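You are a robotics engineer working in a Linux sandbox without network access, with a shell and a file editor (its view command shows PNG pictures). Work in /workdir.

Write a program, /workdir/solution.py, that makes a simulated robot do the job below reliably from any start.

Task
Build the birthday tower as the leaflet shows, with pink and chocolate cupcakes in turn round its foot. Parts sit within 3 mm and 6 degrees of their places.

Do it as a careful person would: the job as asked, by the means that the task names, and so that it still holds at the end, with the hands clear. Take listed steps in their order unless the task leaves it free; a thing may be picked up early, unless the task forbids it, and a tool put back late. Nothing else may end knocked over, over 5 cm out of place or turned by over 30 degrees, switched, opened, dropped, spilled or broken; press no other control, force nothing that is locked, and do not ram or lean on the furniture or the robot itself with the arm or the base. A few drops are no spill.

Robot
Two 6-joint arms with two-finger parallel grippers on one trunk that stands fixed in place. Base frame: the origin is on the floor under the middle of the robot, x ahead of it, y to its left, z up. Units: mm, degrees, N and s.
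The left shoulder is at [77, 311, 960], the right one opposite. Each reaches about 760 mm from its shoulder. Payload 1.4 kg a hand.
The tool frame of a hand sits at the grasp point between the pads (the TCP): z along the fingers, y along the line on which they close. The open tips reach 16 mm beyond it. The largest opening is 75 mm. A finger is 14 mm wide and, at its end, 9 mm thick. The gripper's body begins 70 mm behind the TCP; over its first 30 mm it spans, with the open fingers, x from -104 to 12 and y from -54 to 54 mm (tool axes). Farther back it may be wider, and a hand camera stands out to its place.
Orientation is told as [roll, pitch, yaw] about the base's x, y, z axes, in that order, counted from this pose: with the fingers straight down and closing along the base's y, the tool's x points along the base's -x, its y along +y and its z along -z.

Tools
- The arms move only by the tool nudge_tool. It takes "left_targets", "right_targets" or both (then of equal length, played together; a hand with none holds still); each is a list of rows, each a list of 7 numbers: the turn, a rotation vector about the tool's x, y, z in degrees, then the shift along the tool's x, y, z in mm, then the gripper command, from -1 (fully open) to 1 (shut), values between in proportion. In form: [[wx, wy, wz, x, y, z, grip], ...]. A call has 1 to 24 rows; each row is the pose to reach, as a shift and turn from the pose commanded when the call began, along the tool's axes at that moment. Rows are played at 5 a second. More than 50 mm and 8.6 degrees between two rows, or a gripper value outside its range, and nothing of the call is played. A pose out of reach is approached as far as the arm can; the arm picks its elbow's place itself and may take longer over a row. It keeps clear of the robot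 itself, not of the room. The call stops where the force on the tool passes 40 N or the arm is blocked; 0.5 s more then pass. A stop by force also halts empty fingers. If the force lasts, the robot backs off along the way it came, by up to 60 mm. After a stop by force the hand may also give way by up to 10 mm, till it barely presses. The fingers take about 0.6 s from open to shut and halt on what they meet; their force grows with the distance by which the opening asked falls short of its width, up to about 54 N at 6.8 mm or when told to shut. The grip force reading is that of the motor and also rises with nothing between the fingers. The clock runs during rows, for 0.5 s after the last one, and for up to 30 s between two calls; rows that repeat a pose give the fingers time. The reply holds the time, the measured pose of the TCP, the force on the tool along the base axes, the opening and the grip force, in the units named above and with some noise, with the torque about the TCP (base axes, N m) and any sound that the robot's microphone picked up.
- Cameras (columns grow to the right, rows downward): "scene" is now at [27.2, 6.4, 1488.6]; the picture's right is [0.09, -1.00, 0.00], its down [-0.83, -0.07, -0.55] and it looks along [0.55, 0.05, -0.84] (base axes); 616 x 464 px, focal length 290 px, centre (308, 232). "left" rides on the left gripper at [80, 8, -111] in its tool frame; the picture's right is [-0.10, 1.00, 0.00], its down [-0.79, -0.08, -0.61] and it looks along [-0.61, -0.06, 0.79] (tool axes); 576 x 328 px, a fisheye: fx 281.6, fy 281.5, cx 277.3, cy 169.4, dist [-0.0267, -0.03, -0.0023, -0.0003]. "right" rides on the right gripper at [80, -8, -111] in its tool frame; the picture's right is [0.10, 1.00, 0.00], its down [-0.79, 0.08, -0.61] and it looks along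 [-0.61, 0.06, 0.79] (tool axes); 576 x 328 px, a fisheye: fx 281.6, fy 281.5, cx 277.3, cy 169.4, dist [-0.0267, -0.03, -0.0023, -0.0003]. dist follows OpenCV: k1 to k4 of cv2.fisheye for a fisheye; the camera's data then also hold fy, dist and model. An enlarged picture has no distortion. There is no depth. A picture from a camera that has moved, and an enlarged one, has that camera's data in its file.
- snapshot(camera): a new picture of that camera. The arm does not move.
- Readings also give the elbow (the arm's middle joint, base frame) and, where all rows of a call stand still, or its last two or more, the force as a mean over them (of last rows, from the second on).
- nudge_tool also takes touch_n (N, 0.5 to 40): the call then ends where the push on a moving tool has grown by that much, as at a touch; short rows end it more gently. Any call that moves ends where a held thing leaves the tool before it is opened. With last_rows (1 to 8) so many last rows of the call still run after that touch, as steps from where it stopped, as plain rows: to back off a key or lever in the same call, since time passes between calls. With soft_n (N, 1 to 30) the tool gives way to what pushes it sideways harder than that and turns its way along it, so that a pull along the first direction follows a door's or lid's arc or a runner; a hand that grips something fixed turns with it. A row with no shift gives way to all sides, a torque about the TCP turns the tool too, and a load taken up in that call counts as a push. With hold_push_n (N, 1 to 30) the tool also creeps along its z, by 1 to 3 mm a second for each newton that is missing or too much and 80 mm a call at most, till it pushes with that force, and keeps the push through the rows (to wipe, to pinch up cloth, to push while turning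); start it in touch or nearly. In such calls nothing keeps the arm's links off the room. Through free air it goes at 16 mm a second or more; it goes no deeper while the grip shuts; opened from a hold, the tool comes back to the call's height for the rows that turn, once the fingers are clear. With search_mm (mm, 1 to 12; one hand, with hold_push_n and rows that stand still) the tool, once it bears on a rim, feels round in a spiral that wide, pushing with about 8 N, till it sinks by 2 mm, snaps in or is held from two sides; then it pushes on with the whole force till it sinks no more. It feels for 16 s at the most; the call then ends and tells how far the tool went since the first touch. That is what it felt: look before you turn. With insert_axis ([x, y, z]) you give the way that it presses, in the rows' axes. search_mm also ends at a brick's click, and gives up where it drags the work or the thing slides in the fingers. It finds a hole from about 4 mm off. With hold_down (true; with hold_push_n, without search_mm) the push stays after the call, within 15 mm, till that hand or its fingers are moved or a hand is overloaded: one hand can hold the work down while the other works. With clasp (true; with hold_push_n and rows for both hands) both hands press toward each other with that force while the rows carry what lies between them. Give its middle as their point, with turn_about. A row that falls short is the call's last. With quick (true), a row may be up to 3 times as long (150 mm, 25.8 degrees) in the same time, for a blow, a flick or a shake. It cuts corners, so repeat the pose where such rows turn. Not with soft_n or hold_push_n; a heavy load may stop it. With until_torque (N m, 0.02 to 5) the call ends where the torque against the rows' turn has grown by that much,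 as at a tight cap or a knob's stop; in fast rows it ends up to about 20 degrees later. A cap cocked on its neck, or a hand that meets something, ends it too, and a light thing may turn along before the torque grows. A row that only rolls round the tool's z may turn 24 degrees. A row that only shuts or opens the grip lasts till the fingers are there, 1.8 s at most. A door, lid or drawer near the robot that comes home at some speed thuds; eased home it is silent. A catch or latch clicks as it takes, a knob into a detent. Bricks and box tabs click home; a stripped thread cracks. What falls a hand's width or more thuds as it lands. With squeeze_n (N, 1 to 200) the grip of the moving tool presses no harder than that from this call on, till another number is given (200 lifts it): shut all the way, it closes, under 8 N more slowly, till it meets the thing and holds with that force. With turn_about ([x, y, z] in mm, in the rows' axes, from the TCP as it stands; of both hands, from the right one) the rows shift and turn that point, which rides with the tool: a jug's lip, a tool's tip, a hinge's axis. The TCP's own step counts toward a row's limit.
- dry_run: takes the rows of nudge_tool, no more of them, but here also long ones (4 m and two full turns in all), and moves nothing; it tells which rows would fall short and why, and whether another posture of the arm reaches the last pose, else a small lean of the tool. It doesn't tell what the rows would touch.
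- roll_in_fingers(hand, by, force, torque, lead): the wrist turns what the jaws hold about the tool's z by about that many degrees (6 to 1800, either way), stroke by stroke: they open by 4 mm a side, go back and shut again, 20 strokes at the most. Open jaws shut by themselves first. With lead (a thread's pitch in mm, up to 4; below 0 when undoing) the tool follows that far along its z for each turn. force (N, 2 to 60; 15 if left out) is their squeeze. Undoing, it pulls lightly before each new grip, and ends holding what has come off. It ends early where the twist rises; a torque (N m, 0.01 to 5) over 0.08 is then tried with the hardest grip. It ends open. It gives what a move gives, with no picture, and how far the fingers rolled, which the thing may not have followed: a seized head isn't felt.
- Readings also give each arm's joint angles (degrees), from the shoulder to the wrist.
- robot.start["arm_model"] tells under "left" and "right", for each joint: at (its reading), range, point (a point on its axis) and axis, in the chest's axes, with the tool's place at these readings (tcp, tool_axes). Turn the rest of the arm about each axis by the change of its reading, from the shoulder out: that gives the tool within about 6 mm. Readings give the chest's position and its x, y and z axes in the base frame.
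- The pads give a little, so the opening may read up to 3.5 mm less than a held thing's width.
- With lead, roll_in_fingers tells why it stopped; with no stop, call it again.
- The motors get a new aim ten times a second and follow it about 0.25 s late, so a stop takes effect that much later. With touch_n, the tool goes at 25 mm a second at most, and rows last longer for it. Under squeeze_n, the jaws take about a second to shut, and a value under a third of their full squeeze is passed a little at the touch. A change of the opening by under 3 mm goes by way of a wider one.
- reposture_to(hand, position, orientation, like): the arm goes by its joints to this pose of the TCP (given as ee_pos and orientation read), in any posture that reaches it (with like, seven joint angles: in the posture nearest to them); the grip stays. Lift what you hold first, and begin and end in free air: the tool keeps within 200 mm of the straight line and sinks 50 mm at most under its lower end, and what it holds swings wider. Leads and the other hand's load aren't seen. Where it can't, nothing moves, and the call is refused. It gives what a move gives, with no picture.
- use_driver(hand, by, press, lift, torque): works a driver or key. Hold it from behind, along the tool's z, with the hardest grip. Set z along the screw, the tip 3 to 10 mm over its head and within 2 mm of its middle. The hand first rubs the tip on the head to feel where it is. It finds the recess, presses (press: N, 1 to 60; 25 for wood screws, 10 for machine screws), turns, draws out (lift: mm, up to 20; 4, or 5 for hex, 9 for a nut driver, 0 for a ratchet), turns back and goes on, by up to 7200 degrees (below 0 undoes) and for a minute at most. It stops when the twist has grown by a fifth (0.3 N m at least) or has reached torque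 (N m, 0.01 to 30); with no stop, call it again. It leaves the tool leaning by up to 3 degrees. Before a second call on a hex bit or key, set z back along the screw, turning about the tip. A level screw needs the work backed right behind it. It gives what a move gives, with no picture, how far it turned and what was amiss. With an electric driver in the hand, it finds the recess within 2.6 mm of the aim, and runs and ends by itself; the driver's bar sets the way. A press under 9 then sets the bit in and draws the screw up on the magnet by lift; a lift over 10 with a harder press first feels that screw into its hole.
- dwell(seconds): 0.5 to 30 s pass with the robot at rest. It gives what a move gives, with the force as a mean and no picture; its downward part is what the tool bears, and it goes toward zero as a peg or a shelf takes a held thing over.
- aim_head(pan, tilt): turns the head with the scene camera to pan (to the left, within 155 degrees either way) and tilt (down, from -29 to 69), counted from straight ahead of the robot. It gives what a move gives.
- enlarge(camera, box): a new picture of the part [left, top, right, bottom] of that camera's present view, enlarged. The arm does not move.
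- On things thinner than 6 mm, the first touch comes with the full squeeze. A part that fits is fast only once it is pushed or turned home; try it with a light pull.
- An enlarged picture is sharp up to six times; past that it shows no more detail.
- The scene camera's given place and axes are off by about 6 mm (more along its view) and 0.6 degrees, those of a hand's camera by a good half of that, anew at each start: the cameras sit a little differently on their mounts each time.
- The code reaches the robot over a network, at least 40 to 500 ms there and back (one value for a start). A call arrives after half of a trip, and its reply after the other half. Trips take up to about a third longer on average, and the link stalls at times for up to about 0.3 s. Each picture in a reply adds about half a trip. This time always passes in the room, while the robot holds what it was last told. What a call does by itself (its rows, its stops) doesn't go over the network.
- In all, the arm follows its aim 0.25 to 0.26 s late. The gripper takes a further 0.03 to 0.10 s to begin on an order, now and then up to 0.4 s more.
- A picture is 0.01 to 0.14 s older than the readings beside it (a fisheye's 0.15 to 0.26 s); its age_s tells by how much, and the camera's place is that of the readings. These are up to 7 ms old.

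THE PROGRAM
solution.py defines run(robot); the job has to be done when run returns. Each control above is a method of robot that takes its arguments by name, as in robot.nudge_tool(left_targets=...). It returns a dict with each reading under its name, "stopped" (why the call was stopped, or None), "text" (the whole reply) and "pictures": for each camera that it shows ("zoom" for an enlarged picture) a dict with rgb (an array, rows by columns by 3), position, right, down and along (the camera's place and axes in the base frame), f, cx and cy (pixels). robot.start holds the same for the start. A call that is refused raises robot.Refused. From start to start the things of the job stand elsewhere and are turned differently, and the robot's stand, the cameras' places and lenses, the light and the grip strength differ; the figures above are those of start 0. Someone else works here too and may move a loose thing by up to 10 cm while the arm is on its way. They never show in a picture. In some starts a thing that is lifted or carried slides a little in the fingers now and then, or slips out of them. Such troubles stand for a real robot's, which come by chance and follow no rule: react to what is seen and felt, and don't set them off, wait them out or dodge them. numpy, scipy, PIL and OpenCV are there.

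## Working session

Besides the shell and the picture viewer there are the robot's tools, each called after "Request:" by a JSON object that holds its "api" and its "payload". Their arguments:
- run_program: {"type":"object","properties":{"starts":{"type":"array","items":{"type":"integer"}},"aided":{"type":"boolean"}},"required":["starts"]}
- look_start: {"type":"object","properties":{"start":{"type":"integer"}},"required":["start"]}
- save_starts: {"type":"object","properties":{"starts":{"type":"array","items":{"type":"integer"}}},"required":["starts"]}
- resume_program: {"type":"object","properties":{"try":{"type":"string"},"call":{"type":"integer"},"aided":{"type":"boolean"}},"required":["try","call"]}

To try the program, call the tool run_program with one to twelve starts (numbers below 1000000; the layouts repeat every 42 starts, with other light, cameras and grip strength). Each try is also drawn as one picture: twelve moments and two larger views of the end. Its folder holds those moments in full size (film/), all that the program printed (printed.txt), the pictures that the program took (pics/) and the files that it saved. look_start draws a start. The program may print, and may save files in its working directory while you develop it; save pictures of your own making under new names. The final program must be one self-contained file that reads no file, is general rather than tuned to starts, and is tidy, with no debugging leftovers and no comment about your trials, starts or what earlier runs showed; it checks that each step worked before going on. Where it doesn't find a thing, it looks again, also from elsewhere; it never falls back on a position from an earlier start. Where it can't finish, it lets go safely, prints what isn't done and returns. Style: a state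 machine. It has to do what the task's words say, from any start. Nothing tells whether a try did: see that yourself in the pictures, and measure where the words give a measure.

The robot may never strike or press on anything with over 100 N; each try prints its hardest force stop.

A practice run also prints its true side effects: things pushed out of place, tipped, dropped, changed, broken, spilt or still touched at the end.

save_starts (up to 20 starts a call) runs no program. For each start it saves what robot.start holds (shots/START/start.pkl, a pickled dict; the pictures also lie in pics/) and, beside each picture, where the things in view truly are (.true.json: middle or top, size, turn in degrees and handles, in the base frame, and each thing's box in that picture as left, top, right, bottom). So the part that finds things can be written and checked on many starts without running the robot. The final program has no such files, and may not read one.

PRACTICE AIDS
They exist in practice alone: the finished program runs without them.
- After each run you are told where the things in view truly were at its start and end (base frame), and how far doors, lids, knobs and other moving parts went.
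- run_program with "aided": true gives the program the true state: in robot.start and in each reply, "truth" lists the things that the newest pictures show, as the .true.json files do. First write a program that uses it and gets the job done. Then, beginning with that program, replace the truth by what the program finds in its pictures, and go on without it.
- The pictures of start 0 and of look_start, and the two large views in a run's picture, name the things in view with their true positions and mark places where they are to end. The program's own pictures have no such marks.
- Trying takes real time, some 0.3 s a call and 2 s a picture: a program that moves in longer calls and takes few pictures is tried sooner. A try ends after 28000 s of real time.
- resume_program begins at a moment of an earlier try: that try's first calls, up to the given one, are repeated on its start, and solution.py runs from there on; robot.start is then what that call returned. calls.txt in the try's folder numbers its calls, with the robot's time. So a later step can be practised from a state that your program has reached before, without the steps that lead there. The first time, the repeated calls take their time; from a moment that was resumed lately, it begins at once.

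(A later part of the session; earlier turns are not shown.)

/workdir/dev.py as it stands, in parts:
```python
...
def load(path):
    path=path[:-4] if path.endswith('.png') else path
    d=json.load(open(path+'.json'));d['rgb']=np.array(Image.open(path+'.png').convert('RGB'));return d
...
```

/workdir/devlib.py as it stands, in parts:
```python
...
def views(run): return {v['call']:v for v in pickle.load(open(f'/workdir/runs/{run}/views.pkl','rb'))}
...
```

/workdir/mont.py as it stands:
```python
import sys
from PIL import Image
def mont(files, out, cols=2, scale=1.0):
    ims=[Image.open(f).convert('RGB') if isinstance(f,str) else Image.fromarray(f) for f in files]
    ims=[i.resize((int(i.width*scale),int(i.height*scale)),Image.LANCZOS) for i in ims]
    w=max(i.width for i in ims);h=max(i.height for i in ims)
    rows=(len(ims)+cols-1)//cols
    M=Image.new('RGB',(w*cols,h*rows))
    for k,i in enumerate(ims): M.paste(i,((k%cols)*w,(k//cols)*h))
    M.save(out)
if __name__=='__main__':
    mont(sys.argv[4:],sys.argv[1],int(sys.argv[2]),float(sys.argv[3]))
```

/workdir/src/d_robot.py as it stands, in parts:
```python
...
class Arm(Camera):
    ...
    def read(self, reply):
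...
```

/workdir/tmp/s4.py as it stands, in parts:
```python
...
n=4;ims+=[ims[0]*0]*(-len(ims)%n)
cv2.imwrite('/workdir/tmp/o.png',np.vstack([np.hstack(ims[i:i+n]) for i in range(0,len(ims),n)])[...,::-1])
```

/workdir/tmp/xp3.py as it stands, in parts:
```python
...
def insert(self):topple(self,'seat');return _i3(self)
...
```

```bash
cd /workdir; grep -nE "cradle|gap|weak|SETBACK|STOPPED|plan (pink|choc)|held|in hand|part " runs/071_start96/notes.txt | awk -F'[: ]' '$2>160' | cut -c1-200 | head -150
```

```text
159:169 376 plan pink cupcake [483.3  218.44 744.  ] 1 6.97 20.0
161:172 384 part 0.69 [-0.16  1.28  0.91 -0.   -0.03  1.45]
163:175 391 TEXT stopped in row 2 (left hand): the held thing left the tool; the commanded pose is now the measured one
164:175 391 STOPPED stopped in row 2 (left hand): the held thing left the tool; the commanded pose is now the measured one
165:175 391 trouble stopped in row 2 (left hand): the held thing left the tool; the commanded pose is now the measured one [-1.64  1.51 -1.06  0.47  0.27  0.07] 2 45.6 4.1
166:179 398 cradle [42.9 42.9 42.9 42.9] 0.55
167:179 398 gap 42.9 [ 1.48 -0.32 -0.67 -0.02 -0.43  0.13]
171:182 405 weak 42.9 0.1
172:183 408 held 0.82 [ 0.07 -0.3   0.39 -0.23  1.18  0.12] 42.9 0.7
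173:183 408 in hand [ 0.05 -0.3  -0.28 -0.35  1.15 -0.05]
190:201 441 ring gap 48.7
198:213 467 ring gap 48.7
202:219 479 plan pink cupcake [562.44 309.44 744.  ] 3 6.96 35.0
204:222 488 part 0.71 [ 0.96  0.79 -1.14  0.02 -0.03 -3.76]
206:226 496 TEXT stopped in row 2 (left hand): the held thing left the tool; the commanded pose is now the measured one
207:226 496 STOPPED stopped in row 2 (left hand): the held thing left the tool; the commanded pose is now the measured one
208:226 496 trouble stopped in row 2 (left hand): the held thing left the tool; the commanded pose is now the measured one [-3.16  0.34 -1.8   0.09  0.66 -0.12] 2 42.8 0.1
209:230 504 cradle [42.8 42.8 42.8 42.5] 0.75
210:230 504 gap 42.5 [-0.76 -0.06 -0.87 -0.2   0.09  0.27]
214:233 511 held 0.89 [-0.97 -0.4  -0.49 -0.03  0.93  0.03] 42.5 0.5
215:233 511 in hand [-0.14 -0.36  1.09  0.56  0.74 -0.01]
236:255 552 ring gap 48.3
241:261 563 plan pink cupcake [638.28 294.1  744.  ] 0 6.92 35.0
244:265 573 part 0.66 [ 1.7   0.76 -0.38  0.01 -0.03  0.02]
247:268 580 TEXT stopped in row 2 (left hand): the held thing left the tool; the commanded pose is now the measured one
248:268 580 STOPPED stopped in row 2 (left hand): the held thing left the tool; the commanded pose is now the measured one
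249:268 580 trouble stopped in row 2 (left hand): the held thing left the tool; the commanded pose is now the measured one [-1.62  3.3  -5.62 -0.21  0.71  0.19] 2 45.7 0.6
250:272 587 cradle [43.2 43.2 43.2 43.2] 0.6
251:272 587 gap 43.2 [-0.47 -0.13 -0.43 -0.03 -0.44  0.24]
255:276 598 weak 43.2 0.1
256:277 600 weak 43.2 0.1
257:278 602 weak 43.2 0.1
258:279 604 weak 43.2 0.2
259:280 606 weak 43.2 0.0
260:281 608 weak 43.2 0.1
261:282 610 SETBACK the pink cupcake slipped out
263:283 612 weak 43.2 0.1
264:284 614 weak 43.2 0.0
265:285 616 weak 43.2 0.0
266:286 618 weak 43.2 0.1
267:287 619 weak 43.2 0.1
268:288 621 weak 43.2 0.1
285:300 635 plan pink cupcake [634.15 300.7  744.  ] 0 6.96 35.0
287:303 664 part 0.59 [ 2.68 -0.62 -1.41  0.03 -0.05  7.19]
290:312 686 cradle [43.5 43.5 43.5 43.5] 0.58
291:312 686 gap 43.5 [ 1.24  0.27  1.18 -0.09 -0.34 -0.49]
295:316 697 weak 43.5 0.1
296:317 700 weak 43.5 0.1
297:318 702 weak 43.5 0.0
298:319 704 weak 43.5 0.1
299:320 706 weak 43.5 0.2
300:321 708 weak 43.5 0.1
301:322 709 SETBACK the pink cupcake slipped out
303:323 711 weak 43.5 0.1
304:324 713 weak 43.5 0.2
305:325 715 weak 43.5 0.1
306:326 717 weak 43.5 0.2
307:327 719 weak 43.5 0.1
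308:328 721 weak 43.5 0.1
325:340 734 plan pink cupcake [631.38 299.82 744.  ] 0 6.96 35.0
327:343 766 part 0.6 [ 1.9  -0.64 -1.25  0.01 -0.08 -7.73]
329:349 783 cradle [43. 43. 43. 43.] 0.42
330:354 792 cradle [42. 42. 42. 42.] 0.62
331:354 792 gap 42.0 [-2.55  0.36 -1.55 -0.24  0.43 -0.03]
336:359 804 weak 42.0 0.1
337:360 807 weak 42.0 0.2
338:361 809 held 0.96 [-2.18 -1.14  0.15 -0.51  2.07  0.4 ] 42.0 0.9
340:361 809 in hand [ 0.16 -1.02  1.68  0.61  2.09 -0.02]
373:386 872 ring gap 48.8
377:391 881 plan chocolate cupcake [407.52 220.73 744.  ] 3 6.89 25.0
380:395 893 part 1.0 [-1.05 -0.11 -0.54  0.09 -0.02 -3.76]
382:398 899 TEXT stopped in row 2 (left hand): the held thing left the tool; the commanded pose is now the measured one
383:398 899 STOPPED stopped in row 2 (left hand): the held thing left the tool; the commanded pose is now the measured one
384:398 899 trouble stopped in row 2 (left hand): the held thing left the tool; the commanded pose is now the measured one [-1.16 -0.24 -0.15  0.21  0.13 -0.27] 2 46.4 0.0
385:402 907 cradle [43. 43. 43. 43.] 0.52
386:402 907 gap 43.0 [ 0.6  -0.18 -0.15 -0.18 -0.14  0.41]
390:405 914 held 0.98 [-0.67 -0.86 -0.58 -0.12  0.32  0.15] 43.0 0.8
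391:405 914 in hand [ 0.16 -0.82  0.97  0.13  0.34 -0.09]
409:423 950 ring gap 48.9
413:429 962 plan chocolate cupcake [540.5  249.95 744.  ] 2 6.89 25.0
415:432 973 part 1.0 [ 0.21 -1.7  -1.28  0.02  0.08 -0.06]
417:437 982 TEXT stopped in row 2 (left hand): the held thing left the tool; the commanded pose is now the measured one
418:437 982 STOPPED stopped in row 2 (left hand): the held thing left the tool; the commanded pose is now the measured one
419:437 982 trouble stopped in row 2 (left hand): the held thing left the tool; the commanded pose is now the measured one [-6.1  -1.07 -9.58  0.15  1.44 -0.21] 2 45.9 0.0
420:441 990 cradle [43.2 43.3 43.3 43.3] 0.43
421:446 1000 cradle [42.5 42.5 42.5 42.5] 0.48
422:446 1000 gap 42.5 [ 0.87  0.57  2.08  0.16 -0.58  0.49]
427:450 1010 weak 42.5 0.0
428:451 1013 weak 42.5 0.0
429:452 1015 weak 42.5 0.0
430:453 1016 weak 42.5 0.0
431:454 1018 weak 42.5 0.0
432:455 1020 weak 42.5 0.1
433:456 1022 SETBACK the chocolate cupcake slipped out
435:457 1024 weak 42.5 0.1
436:458 1026 weak 42.5 0.0
437:459 1028 weak 42.5 0.0
438:460 1030 weak 42.5 0.0
439:461 1032 weak 42.5 0.0
440:462 1034 weak 42.5 0.0
460:475 1049 plan chocolate cupcake [533.88 244.44 744.  ] 2 6.96 35.0
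462:478 1089 part 0.81 [ 1.04 -2.13 -1.1  -0.05  0.07  7.38]
464:484 1101 cradle [42.2 42.2 42.2 42.2] 0.68
465:484 1101 gap 42.2 [-2.58  0.21 -0.03 -0.17  0.36 -0.35]
466:484 1101 weak 42.2 0.2
470:488 1112 held 0.8 [-1.71 -0.72  0.39  0.04  2.24 -0.02] 42.2 0.7
471:488 1112 in hand [ 0.22 -0.59  1.14 -0.31  2.22 -0.01]
478:494 1121 held 0.81 [-0.96 -0.14  0.74  0.24  2.01 -0.18] 42.2 0.7
479:494 1121 in hand [ 0.14 -0.06  0.31 -0.52  1.96  0.03]
485:500 1130 held 0.85 [-0.52  0.01 -0.78  0.43  1.25 -0.35] 42.2 0.3
486:500 1130 in hand [ 0.05 -0.01  0.9  -0.69  1.19  0.02]
503:517 1162 ring gap 48.8
507:523 1174 plan chocolate cupcake [560.74 190.97 744.  ] 1 6.89 25.0
509:526 1183 part 0.95 [ 2.08 -5.23 -0.2   0.01  0.02 -0.03]
511:529 1190 TEXT stopped in row 2 (left hand): the held thing left the tool; the commanded pose is now the measured one
512:529 1190 STOPPED stopped in row 2 (left hand): the held thing left the tool; the commanded pose is now the measured one
513:529 1190 trouble stopped in row 2 (left hand): the held thing left the tool; the commanded pose is now the measured one [-3.07 -3.27 -1.46 -0.17  0.69 -0.43] 2 45.9 0.1
514:533 1197 cradle [42.8 42.8 42.8 42.8] 0.55
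515:533 1197 gap 42.8 [ 0.43  0.32 -0.15  0.35 -0.12  0.19]
519:536 1206 held 0.93 [-1.85 -0.45  1.21  0.07  0.51  0.  ] 42.8 0.5
521:536 1206 in hand [ 0.24 -0.5   0.82 -0.19  0.58 -0.07]
```

```bash
cd /workdir; grep -rl "broken" runs/*/*.txt 2>/dev/null | head; ls shots/0 shots/0/pics 2>/dev/null | head; python3 - <<'EOF'
import json,glob
f=sorted(glob.glob('/workdir/shots/0/**/*.true.json',recursive=True))
print(f);d=json.load(open([x for x in f if 'scene' in x][0]));print(str(d)[:1500])
EOF
cat src/x_sq.py; sed -n '159,176p;413,500p' runs/071_start96/notes.txt | cut -c1-200
```

```text
shots/0:
pics
start.pkl

shots/0/pics:
000_left.json
000_left.png
000_left.true.json
000_right.json
000_right.png
['/workdir/shots/0/pics/000_left.true.json', '/workdir/shots/0/pics/000_right.true.json', '/workdir/shots/0/pics/000_scene.true.json']
{'time_s': 0.0, 'things': [{'name': 'blue tower stand', 'centre': [583.0, 4.0, 759.0], 'size': [256.0, 256.0, 38.0], 'yaw': -78.0, 'tilt': 0, 'foot_top_z': [740.0, 778.0], 'box': [283, 185, 365, 251]}, {'name': 'pink cupcake', 'centre': [454.0, 364.0, 769.0], 'size': [46.0, 46.0, 51.0], 'yaw': 49.0, 'tilt': 0, 'foot_top_z': [744.0, 795.0], 'box': [190, 233, 207, 250]}, {'name': 'chocolate cupcake', 'centre': [457.0, 266.0, 769.0], 'size': [46.0, 46.0, 51.0], 'yaw': 42.0, 'tilt': 0, 'foot_top_z': [744.0, 795.0], 'box': [223, 234, 239, 252]}, {'name': 'pink cupcake', 'centre': [533.0, 259.0, 769.0], 'size': [46.0, 46.0, 51.0], 'yaw': 89.0, 'tilt': 0, 'foot_top_z': [744.0, 795.0], 'box': [232, 214, 247, 230]}, {'name': 'chocolate cupcake', 'centre': [540.0, 337.0, 769.0], 'size': [46.0, 46.0, 51.0], 'yaw': 136.0, 'tilt': 0, 'foot_top_z': [744.0, 795.0], 'box': [207, 210, 223, 227]}, {'name': 'pink cupcake', 'centre': [616.0, 330.0, 769.0], 'size':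 [46.0, 46.0, 51.0], 'yaw': -177.0, 'tilt': 0, 'foot_top_z': [744.0, 795.0], 'box': [216, 192, 230, 208]}, {'name': 'chocolate cupcake', 'centre': [609.0, 252.0, 769.0], 'size': [46.0, 46.0, 51.0], 'yaw': -130.0, 'tilt': 0, 'foot_top_z': [744.0, 795.0], 'box': [239, 195, 254, 211]}, {'name': 'pink cupcake', 'centre': [691.0, 323.0, 769.0], 'size': [46.0, 46.0, 51.0], 'yaw': -83.0, 'tilt': 0, 'foot_top_z': [744.0, 795.0], 'box': [223, 175, 237, 191]}, {'name': 'chocolate cupcake', 'centre': [684.0, 245.0, 769.0], 'size': [46.0, 46.0, 51.
WAYS={'46>42.7>39.4':[(46,200),(42.7,200),(39.4,200)],'43>39.5':[(43,200),(39.5,200)],'42>38.6':[(42,200),(38.6,200)],'46>39.5':[(46,200),(39.5,200)],'ramp':[(np.linspace(58,39.3,16),200)],'steps':[(np.repeat([52,46,42.7,39.4],2),200)]}
TRIALS=120
def experiment(j):
    st=j.survey;j.arms['right'].calibrated=True;first=True
    st=j.survey();j.calibrate();j.survey()
    arm=j.use('left');L=j.layout;dents={k:0 for k in WAYS};n=0;ways=cycle(WAYS)
    for part in sorted(L.loose(PINK,CHOCOLATE),key=lambda p:p.pose.p[0]):
        kind=part.kind
        if n>=TRIALS or min(dents.values())>=2:break
        try:
            fam=holds(kind)[1];tools=[part.pose@h for h in fam]
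            pick=merit(arm,[[t,backed(t),t+UP*kind.lift] for t in tools],kind.gaps,L.blocks(part))-awkwardness(arm,tools)
            hold=fam[pick.argmax()]
            arm.set_gap(kind.gaps[1]);j.travel(arm,backed(part.pose@hold))
            view=arm.look(part.pose@kind.middle,70)
            s=best_sighting(view,kind.model,sweep(view,kind.model,part.pose,22,2,(0,)),[8,8,3,0.3,0.3,10])
            note('CUP',kind.name,part.pose.p,s.share,part.pose.step_to(s.pose)[:3])
            if s.share<0.45:continue
            part.pose=Pose(s.pose.p,part.pose.R);tool=part.pose@hold
            arm.move(backed(tool,12),tool,speed=70);arm.settle(tool,tolerance=1.0)
            for rep in range(30):
                if n>=TRIALS or min(dents.values())>=2:break
                w=next(k for k in ways if dents[k]<2);n+=1;log=[];t0=CALLS[1]
                F=lambda:j.robot.last['left_grasp_force']
                def lg():log.extend((round(arm.gap,1),round(F(),1)))
                arm.set_gap(58)
                for g,sq in WAYS[w]:
                    if np.ndim(g):arm.grip=float(1-2*g[-1]/75);arm.play_rows([[0]*6+[float(1-2*x/75)] for x in g],squeeze_n=sq)
                    else:arm.set_gap(g,sq)
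                    lg()
                t=CALLS[1]-t0
                arm.read(j.robot.dwell(seconds=1));lg()
                dent=arm.gap+F()/0.9<40.3
                note('TRY',w,'%.1f'%t,*log,'DENT'*int(dent))
                if dent:dents[w]+=1;break
            arm.set_gap(kind.gaps[1]);arm.move(backed(arm.pose),speed=50)
        except Setback as e:
            note('SETBACK',e);arm.set_gap(kind.gaps[1])
            with suppress(Setback):arm.move(arm.pose+UP*30)
169 376 plan pink cupcake [483.3  218.44 744.  ] 1 6.97 20.0
169 376 STATE fetch
172 384 part 0.69 [-0.16  1.28  0.91 -0.   -0.03  1.45]
174 389   settle 1 [-1.6   0.83 -0.94] [ 0.76 -0.2  -0.51] [ 0.01 -0.25  0.11]
175 391 TEXT stopped in row 2 (left hand): the held thing left the tool; the commanded pose is now the measured one
175 391 STOPPED stopped in row 2 (left hand): the held thing left the tool; the commanded pose is now the measured one
175 391 trouble stopped in row 2 (left hand): the held thing left the tool; the commanded pose is now the measured one [-1.64  1.51 -1.06  0.47  0.27  0.07] 2 45.6 4.1
179 398 cradle [42.9 42.9 42.9 42.9] 0.55
179 398 gap 42.9 [ 1.48 -0.32 -0.67 -0.02 -0.43  0.13]
180 401 STATE carry
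180 401 carry 7.97 1.07
181 405 STATE insert
182 405 weak 42.9 0.1
183 408 held 0.82 [ 0.07 -0.3   0.39 -0.23  1.18  0.12] 42.9 0.7
183 408 in hand [ 0.05 -0.3  -0.28 -0.35  1.15 -0.05]
183 408 stand left 0.95 [ 1.2   2.36  0.23 -0.22 -0.27 -0.05]
183 408 seat [ 1.87 -0.66 17.85] 0.88
187 414   settle 3 [ 1.37 -0.55  0.58] [ 0.63 -0.35  0.93] [-0.07 -0.19  0.13]
429 962 plan chocolate cupcake [540.5  249.95 744.  ] 2 6.89 25.0
429 962 STATE fetch
432 973 part 1.0 [ 0.21 -1.7  -1.28  0.02  0.08 -0.06]
436 981   settle 3 [-1.86  0.23 -4.39] [-0.85  0.34 -0.82] [0.07 0.04 0.44]
437 982 TEXT stopped in row 2 (left hand): the held thing left the tool; the commanded pose is now the measured one
437 982 STOPPED stopped in row 2 (left hand): the held thing left the tool; the commanded pose is now the measured one
437 982 trouble stopped in row 2 (left hand): the held thing left the tool; the commanded pose is now the measured one [-6.1  -1.07 -9.58  0.15  1.44 -0.21] 2 45.9 0.0
441 990 cradle [43.2 43.3 43.3 43.3] 0.43
446 1000 cradle [42.5 42.5 42.5 42.5] 0.48
446 1000 gap 42.5 [ 0.87  0.57  2.08  0.16 -0.58  0.49]
447 1002 STATE carry
447 1002 carry 5.03 0.91
448 1008 lagging [ 0.04  0.09  0.57 -0.76 -0.07 -0.13]
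449 1010 STATE insert
450 1010 weak 42.5 0.0
451 1013 weak 42.5 0.0
452 1015 weak 42.5 0.0
453 1016 weak 42.5 0.0
454 1018 weak 42.5 0.0
455 1020 weak 42.5 0.1
456 1022 SETBACK the chocolate cupcake slipped out
456 1022 STATE recover
457 1024 weak 42.5 0.1
458 1026 weak 42.5 0.0
459 1028 weak 42.5 0.0
460 1030 weak 42.5 0.0
461 1032 weak 42.5 0.0
462 1034 weak 42.5 0.0
465 1039 lagging [ 0.    0.44 -0.68 -0.63  0.    0.  ]
466 1041 STATE survey
475 1049 survey stand 0.98 [ 0.65 -0.09 -0.2   0.05 -0.01 -0.05]
475 1049 seated pillar 0.72 [ 1.79  0.29  0.14  0.45 -0.57  0.  ]
475 1049 seated pillar 0.75 [ 1.97  0.93  0.13  0.4  -0.57  0.  ]
475 1049 seated pillar 0.75 [ 1.27 -0.02  0.04 -0.28 -0.68 -0.  ]
475 1049 seated pillar 0.68 [ 1.62  0.67  0.08  0.31 -0.56  0.  ]
475 1049 seated pink cupcake 0.85 [2.57 0.   0.09 0.2  0.04 0.  ]
475 1049 seated pink cupcake 0.94 [ 1.07  0.79  0.09  0.29  0.19 -0.  ]
475 1049 seated pink cupcake 0.94 [ 0.33 -1.5  -0.04 -0.33  0.16 -0.01]
475 1049 seated pink cupcake 0.84 [-0.62 -0.58 -0.1   0.14 -0.24 -0.  ]
475 1049 seated chocolate cupcake 0.83 [-1.67 -1.06 -0.25  0.19 -0.04  0.  ]
475 1049 survey pillar 0
475 1049 survey cake 1 (0.86, [650.0, -279.0, 784.0])
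475 1049 survey candle 4 (0.81, [445.0, -202.0, 762.0]) (0.8, [382.0, -332.0, 762.0]) (0.8, [424.0, -245.0, 762.0]) (0.79, [403.0, -288.0, 762.0])
475 1049 survey pink cupcake 0
475 1049 fallen (0.98, 0.98, [636.0, 216.0, 744.0], 0) (0.97, 0.97, [534.0, 244.0, 745.0], 0) (0.93, 0.93, [560.0, 191.0, 744.0], 0) (0.94, 0.94, [541.0, 184.0, 774.0], 108) (0.93, 0.93, [551.0, 251.0
475 1049 survey chocolate cupcake 3 (0.98, [636.0, 216.0, 744.0]) (0.98, [534.0, 244.0, 744.0]) (0.93, [561.0, 191.0, 744.0])
475 1049 STATE choose
475 1049 plan chocolate cupcake [533.88 244.44 744.  ] 2 6.96 35.0
475 1049 STATE fetch
478 1089 part 0.81 [ 1.04 -2.13 -1.1  -0.05  0.07  7.38]
479 1092   settle 0 [0.91 0.07 0.31] [0.91 0.07 0.31] [0.03 0.09 0.09]
484 1101 cradle [42.2 42.2 42.2 42.2] 0.68
484 1101 gap 42.2 [-2.58  0.21 -0.03 -0.17  0.36 -0.35]
484 1101 weak 42.2 0.2
486 1106 STATE carry
486 1106 carry 7.27 1.04
487 1112 STATE insert
488 1112 held 0.8 [-1.71 -0.72  0.39  0.04  2.24 -0.02] 42.2 0.7
488 1112 in hand [ 0.22 -0.59  1.14 -0.31  2.22 -0.01]
488 1112 stand left 0.53 [ 1.07  2.52 10.85  1.74 -6.12  1.1 ]
488 1112 seat [-1.17 -0.92 20.22] 2.21
489 1114 lagging [ 0.12 -0.49  0.7   0.75  0.19 -0.  ]
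490 1116   settle 0 [-0.05 -0.28  0.8 ] [-0.05 -0.28  0.8 ] [-0.28 -0.46 -0.1 ]
491 1118 insert [-0.46  0.07  0.29] [-0.16 -0.14 -0.01]
492 1118 grip (0.8666666666666667, -1.889766661639328) (0.9310344827586207, -0.00816678145554306)
494 1121 held 0.81 [-0.96 -0.14  0.74  0.24  2.01 -0.18] 42.2 0.7
494 1121 in hand [ 0.14 -0.06  0.31 -0.52  1.96  0.03]
494 1121 stand left 0.85 [-0.42 -0.59  0.31 -0.09  0.16  0.01]
494 1121 seat [ 0.3   2.07 15.11] 2.18
496 1125   settle 1 [ 0.84 -0.51 -0.35] [ 0.38  0.5  -0.3 ] [ 0.36  0.17 -0.49]
497 1127 insert [ 0.18 -0.19 -0.41] [0.12 0.07 0.16]
498 1127 grip (0.8666666666666667, -2.179385674922173) (0.8709677419354839, 2.25542222068691)
500 1130 held 0.85 [-0.52  0.01 -0.78  0.43  1.25 -0.35] 42.2 0.3
500 1130 in hand [ 0.05 -0.01  0.9  -0.69  1.19  0.02]
500 1130 stand left 0.82 [ 0.57  0.02  0.08 -0.13  0.01  0.21]
500 1130 seat [-1.11 -0.91 17.32] 1.41
502 1134   settle 1 [ 0.28  0.74 -1.22] [-0.29  0.3  -0.94] [ 0.15  0.01 -0.22]
503 1135 insert [-2.71 -1.56  0.42] [0.35 0.32 0.02]
504 1135 grip (0.8666666666666667, -0.1582145388998697) (0.9354838709677419, 1.5344195028138756)
504 1135 STATE release
507 1141 STATE inspect
508 1141 placed 0.91
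508 1141 stand left 0.8 [-0.01 -0.78  0.05 -0.11 -0.07 -0.07]
510 1146 stand left 0.81 [-0.47  0.56 -1.01  0.13  0.28 -0.04]
510 1146 ring 0.48 [ 0.39 -1.11  0.38 -0.42 -0.37 -7.86] 0.56
510 1146 STATE choose
510 1146 STATE turn
510 1146 turn [-69.3  69.3   0. ] 93.77 [467.37   3.42 762.  ] (0, 20) 6.34
```

```bash
cd /workdir; python3 - <<'EOF'
import glob,re,numpy as np
for r in sorted(glob.glob('runs/06[359]_*')+glob.glob('runs/071_*')):
    L=open(r+'/notes.txt').read().split('\n')
    c=[(re.findall(r'[\d.]+',l.split('cradle')[1])) for l in L if ' cradle ' in l]
    t=[l.split(']')[-1].split()[1:] for l in L if 'trouble' in l and 'left the tool' in l]
    print(r[5:],' '.join('%s/%s'%(x[-2],x[-1]) for x in c),'|',' '.join('/'.join(x) for x in t),'| slips',sum('slipped' in l for l in L))
EOF
```

```text
063_start20 42.6/1.2 42.3/0.9 42./0.9 42.4/1.6 42.4/0.6 41.6/1.4 42.3/1.2 42.7/1.4 | 45.0/0.0 43.3/6.0 44.8/0.1 42.4/1.0 45.5/0.1 41.6/1.6 42.3/1.3 | slips 0
063_start21 42.4/1.4 42.2/1.7 42.3/1.2 42.3/1.3 42.2/1.2 42.6/1.3 42.6/1.3 42.6/0.5 | 45.6/0.0 45.5/0.4 44.8/0.0 44.9/0.5 45.3/0.0 45.5/0.0 45.3/0.0 45.5/0.1 | slips 0
063_start22 42.3/1.7 42.4/0.5 42./0.9 42.2/1.5 42.1/1.0 42.3/1.1 42.2/1.7 42.3/1.6 | 45.7/0.6 44.9/0.5 43.1/3.0 45.1/0.1 44.9/0.0 45.0/0.0 44.2/2.7 44.9/1.5 | slips 0
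063_start24 41.8/1.7 42.5/0.4 42.5/1.1 42.3/0.9 42.2/1.5 42.4/0.8 42.3/0.5 42.2/1.2 | 41.8/2.1 45.3/0.0 45.1/0.1 45.6/0.1 45.1/2.1 42.4/1.0 42.3/1.1 45.5/0.0 | slips 0
063_start26 42.3/1.4 42.5/1.5 42.4/0.9 42./1.3 42.4/1.0 42.2/1.5 42.6/0.7 42.1/1.2 | 45.3/0.0 45.1/0.0 45.2/0.1 45.0/0.1 45.5/0.0 45.1/0.1 45.5/0.1 45.3/0.0 | slips 0
063_start43 41.9/1.3 42.6/0.9 42.6/1.0 42./0.8 42.2/1.4 42.2/0.7 42.9/0.9 42.1/1.4 41.7/1.5 | 41.9/1.1 45.2/0.1 45.7/0.1 42.2/1.8 45.6/0.0 45.5/0.1 45.0/0.0 41.7/1.3 | slips 1
063_start50 42.3/1.2 42.8/1.2 41.5/1.3 42.5/1.1 42.9/0.3 41.2/0.5 42.1/1.5 41.9/0.6 42.3/0.6 | 45.4/0.1 41.5/1.7 45.1/0.0 45.6/0.0 42.2/1.8 41.9/0.6 42.3/0.6 | slips 0
063_start51 42.2/0.8 41.9/1.5 42.4/0.2 40.3/0.1 42.3/1.0 42.1/1.4 42.5/0.6 42./1.4 41.8/1.6 | 45.6/0.2 45.1/0.0 45.6/0.2 45.7/0.4 45.6/0.1 45.2/0.0 45.5/0.0 44.9/0.1 | slips 0
065_start20 42./1.4 42.2/1.28 42.3/1.3 42.3/1.5 41.8/0.52 41.8/0.27 42.2/1.4 42.4/1.45 42.1/1.5 | 45.8/0.1 42.2/1.8 45.7/0.1 42.3/1.8 45.4/0.0 42.2/1.1 42.4/1.1 45.5/0.1 | slips 0
065_start43 42.3/1.68 42.1/1.3 42.1/1.2 43.1/0.88 42.2/1.0 42.1/1.28 42.6/0.98 41.9/1.38 | 45.6/0.0 45.5/0.0 42.1/1.2 45.4/0.1 45.1/0.1 45.7/0.0 45.6/0.1 41.9/1.4 | slips 0
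065_start44 42.1/1.25 42.1/1.72 42.8/0.15 41.6/0.25 42.5/0.08 41.7/0.55 42.3/1.38 42.3/1.12 42./1.1 42./0.95 42.3/0.85 | 44.9/1.3 45.6/0.1 45.5/0.4 44.8/0.3 44.9/0.0 45.2/0.0 44.9/1.5 45.5/0.0 | slips 0
065_start46 42.2/0.62 41.2/0.52 42.3/0.95 42.2/1.18 41.7/1.55 41.8/1.42 42.1/1.2 42.2/1.0 42.6/1.2 | 45.4/0.1 40.6/2.3 45.1/0.1 41.7/1.4 41.8/1.8 44.9/1.1 45.2/0.1 42.7/0.6 | slips 0
065_start47 42.2/1.65 42.1/0.82 42.5/1.18 42.5/1.08 42.4/1.23 42.3/1.72 42.3/0.73 41.3/1.1 42./1.27 | 40.9/2.1 45.2/0.5 45.3/0.0 45.1/0.0 45.1/0.1 45.7/0.2 45.6/0.1 41.2/1.1 44.9/0.1 | slips 0
065_start48 42.1/1.55 42.1/1.12 42./1.5 41.9/1.45 42.7/1.2 41.8/1.3 42.4/1.4 42.2/1.6 | 42.1/1.8 42.1/0.9 45.5/0.1 41.9/1.0 45.4/0.0 41.8/1.5 45.5/0.1 44.8/1.2 | slips 0
065_start49 42.4/1.03 42.3/1.18 42.3/1.02 42.2/0.98 42.5/1.05 42./1.4 42.7/1.27 42.4/0.55 41.1/0.62 42.6/1.02 | 45.0/0.0 45.2/0.0 45.4/0.1 42.5/0.7 45.4/0.0 45.3/0.0 45.6/0.0 42.6/1.2 | slips 0
065_start62 41.9/1.3 42.2/1.4 42.7/1.18 42.2/1.37 42.2/0.98 42.4/1.4 42.3/1.25 42.3/1.38 42.7/1.0 | 41.9/1.8 42.2/1.4 45.1/0.0 45.5/0.1 45.6/0.1 45.4/0.0 42.3/0.9 42.3/1.1 | slips 0
069_start100 42.6/0.35 42.6/0.4 42.7/0.92 43.1/1.17 42.6/0.65 43./1.3 42.7/0.9 42.9/1.72 42.8/0.7 42.8/0.52 | 42.4/0.0 42.7/0.4 43.1/1.2 42.6/0.8 43.0/1.4 42.7/0.7 42.9/1.3 42.8/0.1 42.8/0.9 | slips 1
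069_start104 42.9/1.1 42.9/1.05 43.2/1.02 42.6/1.2 42.8/0.82 43.1/1.08 42.9/0.98 43./0.42 42.6/0.77 | 42.9/1.1 43.2/1.2 42.6/1.2 42.8/0.4 43.1/1.2 43.9/3.7 46.6/0.0 | slips 0
069_start105 42.7/0.98 42.9/0.75 43./0.95 42.8/1.08 42.8/0.85 43./1.25 42.8/0.75 43.1/1.12 | 42.7/1.2 43.0/0.4 43.0/1.3 42.8/0.3 42.8/0.4 43.0/1.3 42.8/0.3 43.1/0.9 | slips 0
069_start108 42.8/1.2 42.9/0.5 42.2/0.85 42.9/0.65 42.7/1.08 42.9/1.12 43.2/1.0 43.5/0.25 42.4/1.1 43./0.98 | 42.8/1.4 42.9/0.7 42.9/1.2 42.7/1.0 42.9/1.5 43.4/0.0 45.4/0.1 | slips 0
069_start111 42.6/1.08 42.8/0.7 43.2/1.05 42.9/0.88 43./1.0 43./0.9 42.9/1.23 43.3/0.95 43.2/1.12 43.3/3.48 | 42.6/1.1 42.8/0.2 43.2/0.9 42.9/1.3 43.0/1.8 43.0/1.3 42.9/1.3 43.2/0.3 42.9/0.4 42.8/2.3 | slips 1
069_start85 42.8/0.98 42.8/0.57 43.1/0.95 43./0.95 42.9/0.75 42.8/0.98 43./0.95 42.5/0.8 | 42.8/0.7 42.8/1.0 43.1/0.8 43.0/1.0 42.9/0.8 42.8/1.3 43.0/1.4 42.5/0.7 | slips 0
069_start88 42.9/1.0 43./0.75 42.9/0.8 42.8/1.3 42.7/1.2 43./1.2 42.8/0.52 42.8/0.85 | 42.9/0.3 43.0/0.3 42.9/0.9 42.8/1.2 42.7/0.8 43.0/1.2 42.8/0.6 42.8/1.2 | slips 0
069_start91 42.9/0.75 43.1/1.25 42.7/1.2 42.8/1.3 42.8/0.85 42.8/1.17 42.9/0.75 43.1/1.17 42.4/1.45 | 42.9/0.5 43.1/1.1 42.7/0.2 42.8/1.3 42.8/1.1 42.8/1.4 42.9/1.0 43.1/1.4 42.4/1.5 | slips 0
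069_start94 43./0.75 42.9/1.05 42.6/0.88 42.7/0.98 42.9/1.02 42.8/0.57 43./1.15 42.8/0.88 | 42.9/1.0 46.0/0.1 42.7/0.6 42.9/1.1 46.0/0.1 43.0/1.3 42.8/1.4 | slips 0
069_start97 42.9/0.57 43.2/1.27 43./0.9 43./1.2 42.9/0.6 42.9/1.0 43./1.08 43.2/0.85 | 45.7/4.8 46.6/0.1 43.0/1.2 43.8/3.3 45.8/0.6 43.2/1.0 46.0/0.1 46.3/0.0 | slips 0
071_start86 42.7/0.82 43./1.32 43./1.27 43./0.9 42.9/1.35 43.1/0.98 42.6/0.57 43.1/1.23 43.1/0.48 42.4/0.77 43.1/1.08 | 42.7/1.3 43.0/1.2 43.0/0.6 43.0/1.6 42.9/1.6 43.1/0.8 42.6/0.4 43.1/0.9 43.1/0.4 46.4/0.1 | slips 0
071_start87 42.9/0.62 42.9/1.4 43./1.05 42.9/0.88 42.5/1.0 42.9/1.05 42.9/0.8 42.9/1.15 42.6/0.62 43./0.6 42.9/1.0 | 42.9/0.5 46.1/0.2 43.0/1.1 42.9/0.8 45.3/0.1 42.9/1.4 42.9/0.5 46.2/0.1 46.0/0.1 43.0/0.1 46.1/0.1 | slips 0
071_start89 43.2/1.2 43./0.72 43./0.95 43./0.75 43./1.12 43./1.15 42.8/0.88 42.7/0.57 | 43.2/1.2 43.0/0.6 43.0/1.3 43.0/1.1 43.0/0.8 43.0/0.8 42.8/0.9 42.7/0.1 | slips 0
071_start90 43.4/0.42 42.4/0.3 42.8/0.6 42.5/0.7 43./1.4 43./0.88 43.1/0.75 42.8/1.2 42.9/1.2 | 45.8/0.1 42.8/0.7 42.5/0.2 45.9/0.5 46.0/0.2 42.8/0.2 45.2/1.4 44.2/6.6 | slips 0
071_start92 43./1.08 42.8/0.8 42.6/0.98 42.8/1.02 42.6/0.7 42.7/1.1 42.6/1.02 42.8/0.77 | 43.0/1.2 45.4/0.0 45.3/0.0 42.8/1.6 42.6/1.2 46.3/0.1 45.9/0.1 42.8/0.6 | slips 0
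071_start93 42.8/0.38 42.8/0.25 42.9/1.03 43./0.48 42.6/0.22 42.9/1.1 42.7/1.2 42.5/1.03 42.7/1.25 43.2/0.48 42.2/0.65 42.6/0.35 42.6/0.52 42.7/0.65 | 45.7/0.1 43.0/0.9 45.7/0.0 45.3/0.9 45.8/0.1 45.7/0.0 45.7/0.1 | slips 0
071_start95 43.2/0.85 42.7/0.5 42.2/0.97 42.9/1.05 43.1/0.98 43.1/0.9 42.8/1.18 42.9/0.98 43.1/1.3 | 42.7/0.5 43.1/1.3 43.1/0.6 42.8/1.1 42.9/1.2 43.1/0.9 | slips 0
071_start96 42.9/0.35 41.9/0.75 42.9/0.55 42.5/0.75 43.2/0.6 43.5/0.58 43./0.42 42./0.62 43./0.52 43.3/0.43 42.5/0.48 42.2/0.68 42.8/0.55 | 45.7/0.0 45.6/4.1 42.8/0.1 45.7/0.6 46.4/0.0 45.9/0.0 45.9/0.1 | slips 3
071_start98 42.9/0.85 43.1/0.95 42.8/0.9 43.2/0.87 43./0.45 42.4/0.45 42.9/0.65 43./1.15 43.2/0.98 | 42.9/1.6 45.7/0.1 42.8/1.0 42.9/0.8 43.0/0.7 42.9/1.0 43.0/0.7 46.5/0.2 | slips 0
071_start99 42.8/0.95 43.1/1.0 42.9/0.43 42.1/0.6 42.9/1.15 43./1.23 42.8/0.77 42.9/1.3 43.2/1.2 | 42.8/1.1 42.9/0.2 42.9/1.5 43.0/1.1 42.8/1.4 42.9/1.3 43.2/1.3 | slips 0
```

```bash
cd /workdir; cat > tmp/s6.py <<'EOF'
import sys;sys.path.insert(0,'/workdir')
from devlib import *
run=sys.argv[1];V=views(run);ims=[]
for c in map(int,sys.argv[2:]):
    d=V[c];im=cv2.imdecode(d['lens']['rgb'],1);im=(255*(im/255.)**0.7).astype('u1')
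    if d['cam']!='scene':im=im[::-1,::-1]
    h,w=im.shape[:2];s=min(h,w);im=cv2.resize(im[(h-s)//2:(h+s)//2,(w-s)//2:(w+s)//2],(480,480),interpolation=cv2.INTER_CUBIC)
    cv2.putText(im,str(c),(5,20),0,0.7,(255,255,0),2);ims.append(im)
n=4;ims+=[ims[0]*0]*(-len(ims)%n)
cv2.imwrite('/workdir/tmp/o.png',np.vstack([np.hstack(ims[i:i+n]) for i in range(0,len(ims),n)])[...,::-1])
EOF
python3 tmp/s6.py 071_start96 432 478 488 492 494 500 508 510
```

```text
(no output)
```

View /workdir/tmp/o.png

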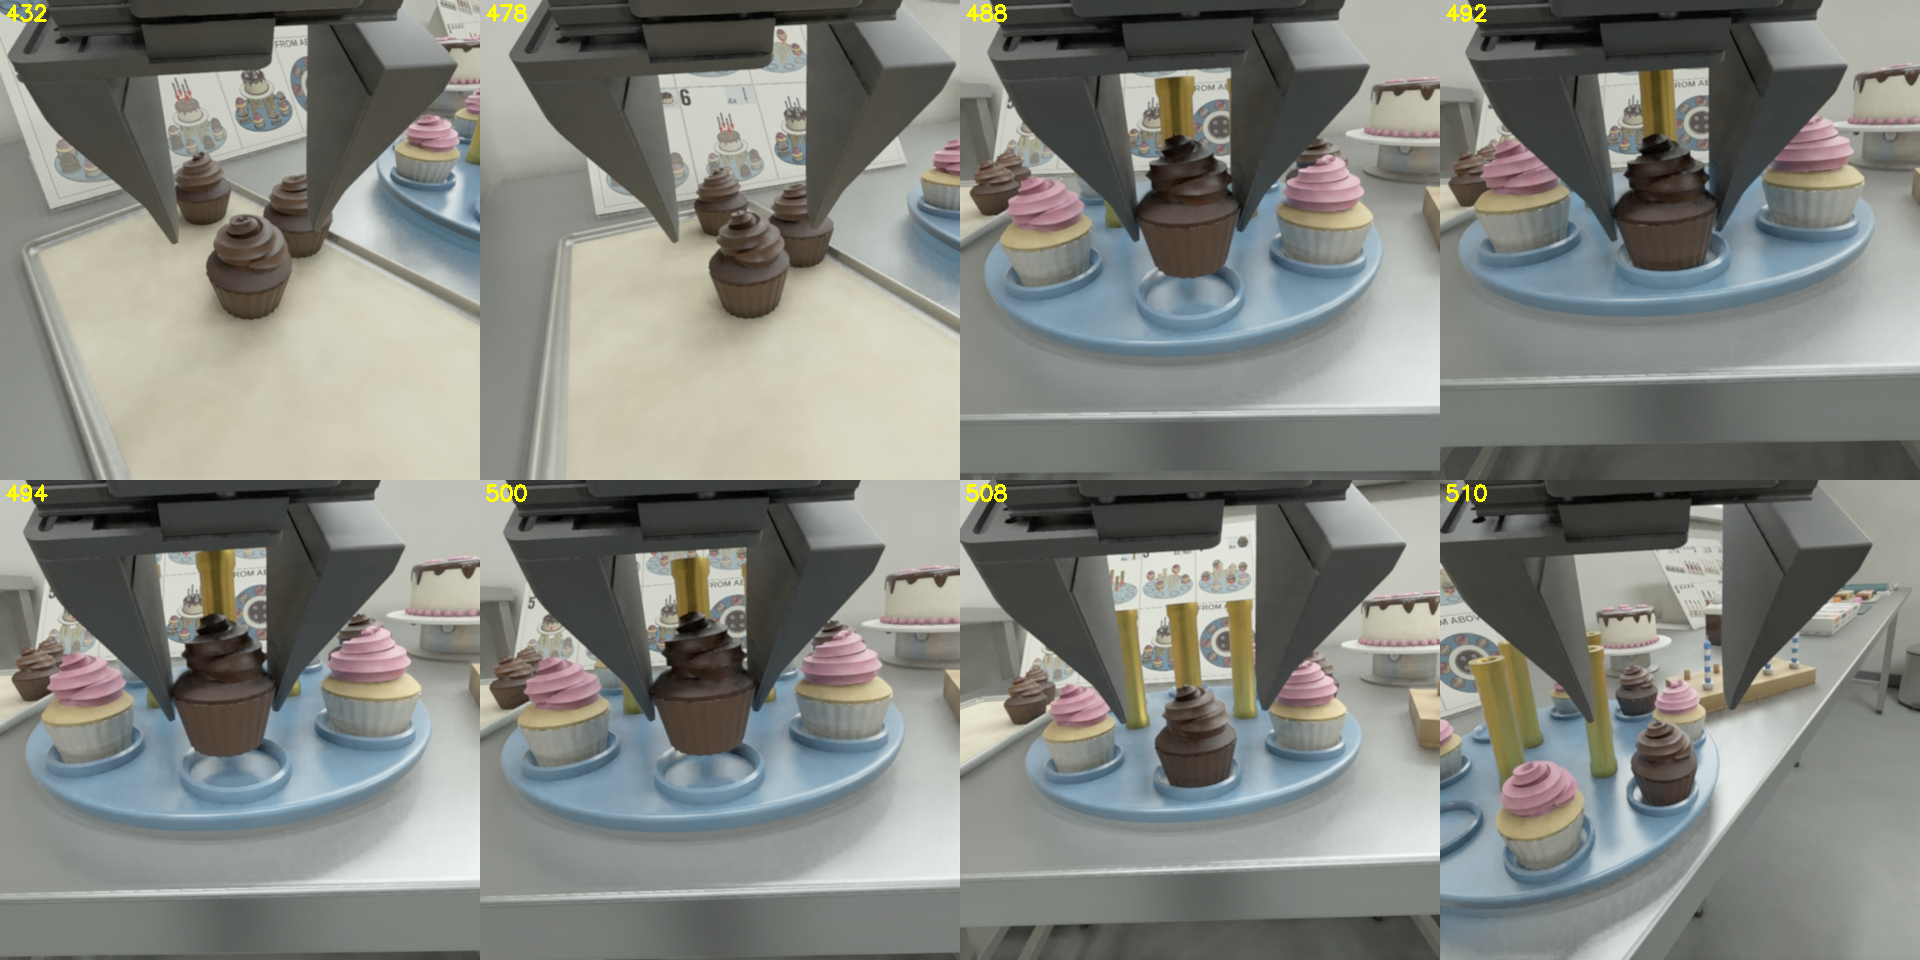

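```bash
cd /workdir; grep -l " TRY " runs/*/notes.txt; for f in $(grep -l " TRY " runs/*/notes.txt); do echo "== $f"; grep " TRY " $f | awk '{k=$4; n[k]++; if($NF=="DENT")d[k]++} END{for(k in n)printf "%s %d/%d; ",k,d[k],n[k]; print ""}'; done; grep -h "DENT" runs/*/notes.txt | head -40; sed -n '437,447p' runs/071_start96/calls.txt
```

```text
runs/048_start43/notes.txt
runs/048_start45/notes.txt
runs/048_start9/notes.txt
runs/049_start45/notes.txt
runs/049_start9/notes.txt
runs/050_start45/notes.txt
runs/050_start9/notes.txt
runs/058_start24/notes.txt
runs/058_start43/notes.txt
== runs/048_start43/notes.txt
38/7 2/11; 0/3 0/37; 0/4 0/37; 38/200 2/9; 37/2 0/36; 38/4 1/36; 0/1 0/37; 0/2 0/37; 
== runs/048_start45/notes.txt
38/7 2/10; 0/3 0/17; 0/4 0/17; 38/200 2/5; 37/2 1/16; 38/4 1/17; 0/1 0/17; 0/2 1/17; 
== runs/048_start9/notes.txt
38/7 1/14; 0/3 0/15; 0/4 0/15; 38/200 2/15; 37/2 0/14; 38/4 1/14; 0/1 2/6; 0/2 0/15; 
== runs/049_start45/notes.txt
0/3.4 1/30; 0/3>2 0/30; 0/4>1 0/30; 0/5>2.5 0/30; 0/4>2 1/30; 
== runs/049_start9/notes.txt
0/3.4 0/38; 0/3>2 2/29; 0/4>1 0/38; 0/5>2.5 0/38; 0/4>2 2/7; 
== runs/050_start45/notes.txt
48.5:3 0/12; 46.5:3 0/12; 57.5:3 1/12; 50.5:3 0/12; 47.5:3 0/12; 59.5:3 0/12; 49.5:3 0/12; 58.5:3 1/12; 56.5:3 0/12; 
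== runs/050_start9/notes.txt
48.5:3 0/12; 46.5:3 0/12; 57.5:3 0/12; 50.5:3 0/12; 47.5:3 0/12; 59.5:3 0/12; 49.5:3 0/12; 58.5:3 0/12; 56.5:3 0/12; 
== runs/058_start24/notes.txt
ramp 1/3; 46>39.5 1/4; 42>38.6 2/3; 43>39.5 0/4; 46>42.7>39.4 0/4; steps 2/3; 
== runs/058_start43/notes.txt
ramp 2/18; 46>39.5 0/25; 42>38.6 2/3; 43>39.5 1/25; 46>42.7>39.4 1/25; steps 0/24; 
104 211 TRY 38/7 2.2 37.7 11.5 37.8 1.1 DENT
151 302 TRY 38/200 1.7 38.2 0.0 38.3 1.0 DENT
254 508 TRY 38/200 1.8 38.3 0.3 38.2 0.9 DENT
308 615 TRY 38/7 2.6 37.6 2.1 37.6 1.8 DENT
476 948 TRY 38/4 2.1 40.1 2.1 38.1 0.3 DENT
50 98 TRY 38/200 1.3 38.0 0.0 38.1 1.1 DENT
121 233 TRY 0/2 2.6 37.5 1.2 33.2 5.5 DENT
158 298 TRY 38/200 1.5 38.5 0.4 38.4 0.9 DENT
190 358 TRY 38/7 1.9 39.6 5.2 38.5 0.9 DENT
280 528 TRY 38/7 2.1 38.2 11.1 38.2 1.0 DENT
325 611 TRY 37/2 2.1 36.3 4.2 37.0 1.4 DENT
420 790 TRY 38/4 2.0 38.5 7.2 38.1 1.2 DENT
94 190 TRY 0/1 2.7 36.8 14.7 31.2 3.2 DENT
111 218 TRY 38/7 2.3 37.2 9.9 38.0 0.1 DENT
164 318 TRY 38/4 2.4 37.7 1.0 37.7 1.0 DENT
189 364 TRY 0/1 2.3 37.5 10.4 30.8 2.7 DENT
303 582 TRY 38/200 1.5 38.6 0.1 37.6 0.9 DENT
394 753 TRY 38/200 1.2 37.3 4.1 38.0 0.5 DENT
180 316 TRY 0/3.4 2.3 33.3 3.0 33.4 2.6 DENT
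311 540 TRY 0/4>2 4.4 33.9 1.9 32.8 5.3 32.8 6.0 DENT
134 244 TRY 0/4>2 3.2 35.9 5.1 35.6 4.0 35.6 3.1 DENT
161 290 TRY 0/4>2 3.6 39.7 2.5 33.0 8.9 31.6 5.4 DENT
380 673 TRY 0/3>2 3.0 36.9 2.9 36.5 2.2 36.5 2.6 DENT
520 922 TRY 0/3>2 3.3 40.2 1.9 33.5 10.3 33.3 5.6 DENT
291 537 TRY 58.5:3 3.1 58.7 0.1 37.5 3.3 37.5 1.7 DENT
349 636 TRY 57.5:3 2.9 57.8 0.1 41.6 2.4 33.4 1.6 DENT
51 99 TRY 42>38.6 4.6 41.3 0.6 37.4 3.1 38.7 1.2 DENT
68 130 TRY steps 4.2 39.0 0.0 39.3 0.7 DENT
94 173 TRY ramp 6.2 38.2 1.9 39.3 0.6 DENT
117 212 TRY 42>38.6 4.5 41.4 0.3 38.3 0.7 38.3 0.8 DENT
136 250 TRY steps 4.4 39.1 0.8 39.1 1.0 DENT
158 284 TRY 46>39.5 4.1 45.9 0.0 42.0 0.6 39.3 0.6 DENT
74 132 TRY 42>38.6 4.3 42.0 0.1 39.0 1.7 39.0 1.1 DENT
104 179 TRY 42>38.6 3.9 41.8 0.6 38.2 2.1 38.2 1.6 DENT
138 235 TRY ramp 5.6 38.9 0.0 39.0 0.8 DENT
349 575 TRY 46>42.7>39.4 4.6 46.6 0.1 42.4 0.2 39.4 0.8 39.4 0.7 DENT
424 701 TRY ramp 5.5 39.4 0.0 38.9 0.8 DENT
506 822 TRY 43>39.5 3.9 42.9 0.1 39.2 0.5 39.4 0.8 DENT
271 542 HOLD 4>4 0.1/17.5 0.1/18.0 0.1/17.8 0.1/18.2 0.1/18.2 0.1/17.9 0.1/17.8 DENT
298 593 HOLD 3>3 35.9/3.8 36.0/3.5 36.0/3.3 36.0/3.5 36.0/3.8 36.0/3.6 36.0/3.0 DENT
437 982.5 s nudge_tool
438 984.4 s dwell
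439 986.2 s dwell
440 988.1 s dwell
441 990.0 s dwell
442 992.0 s nudge_tool
443 993.9 s dwell
444 995.8 s dwell
445 997.7 s dwell
446 999.6 s dwell
447 1002.1 s nudge_tool
```

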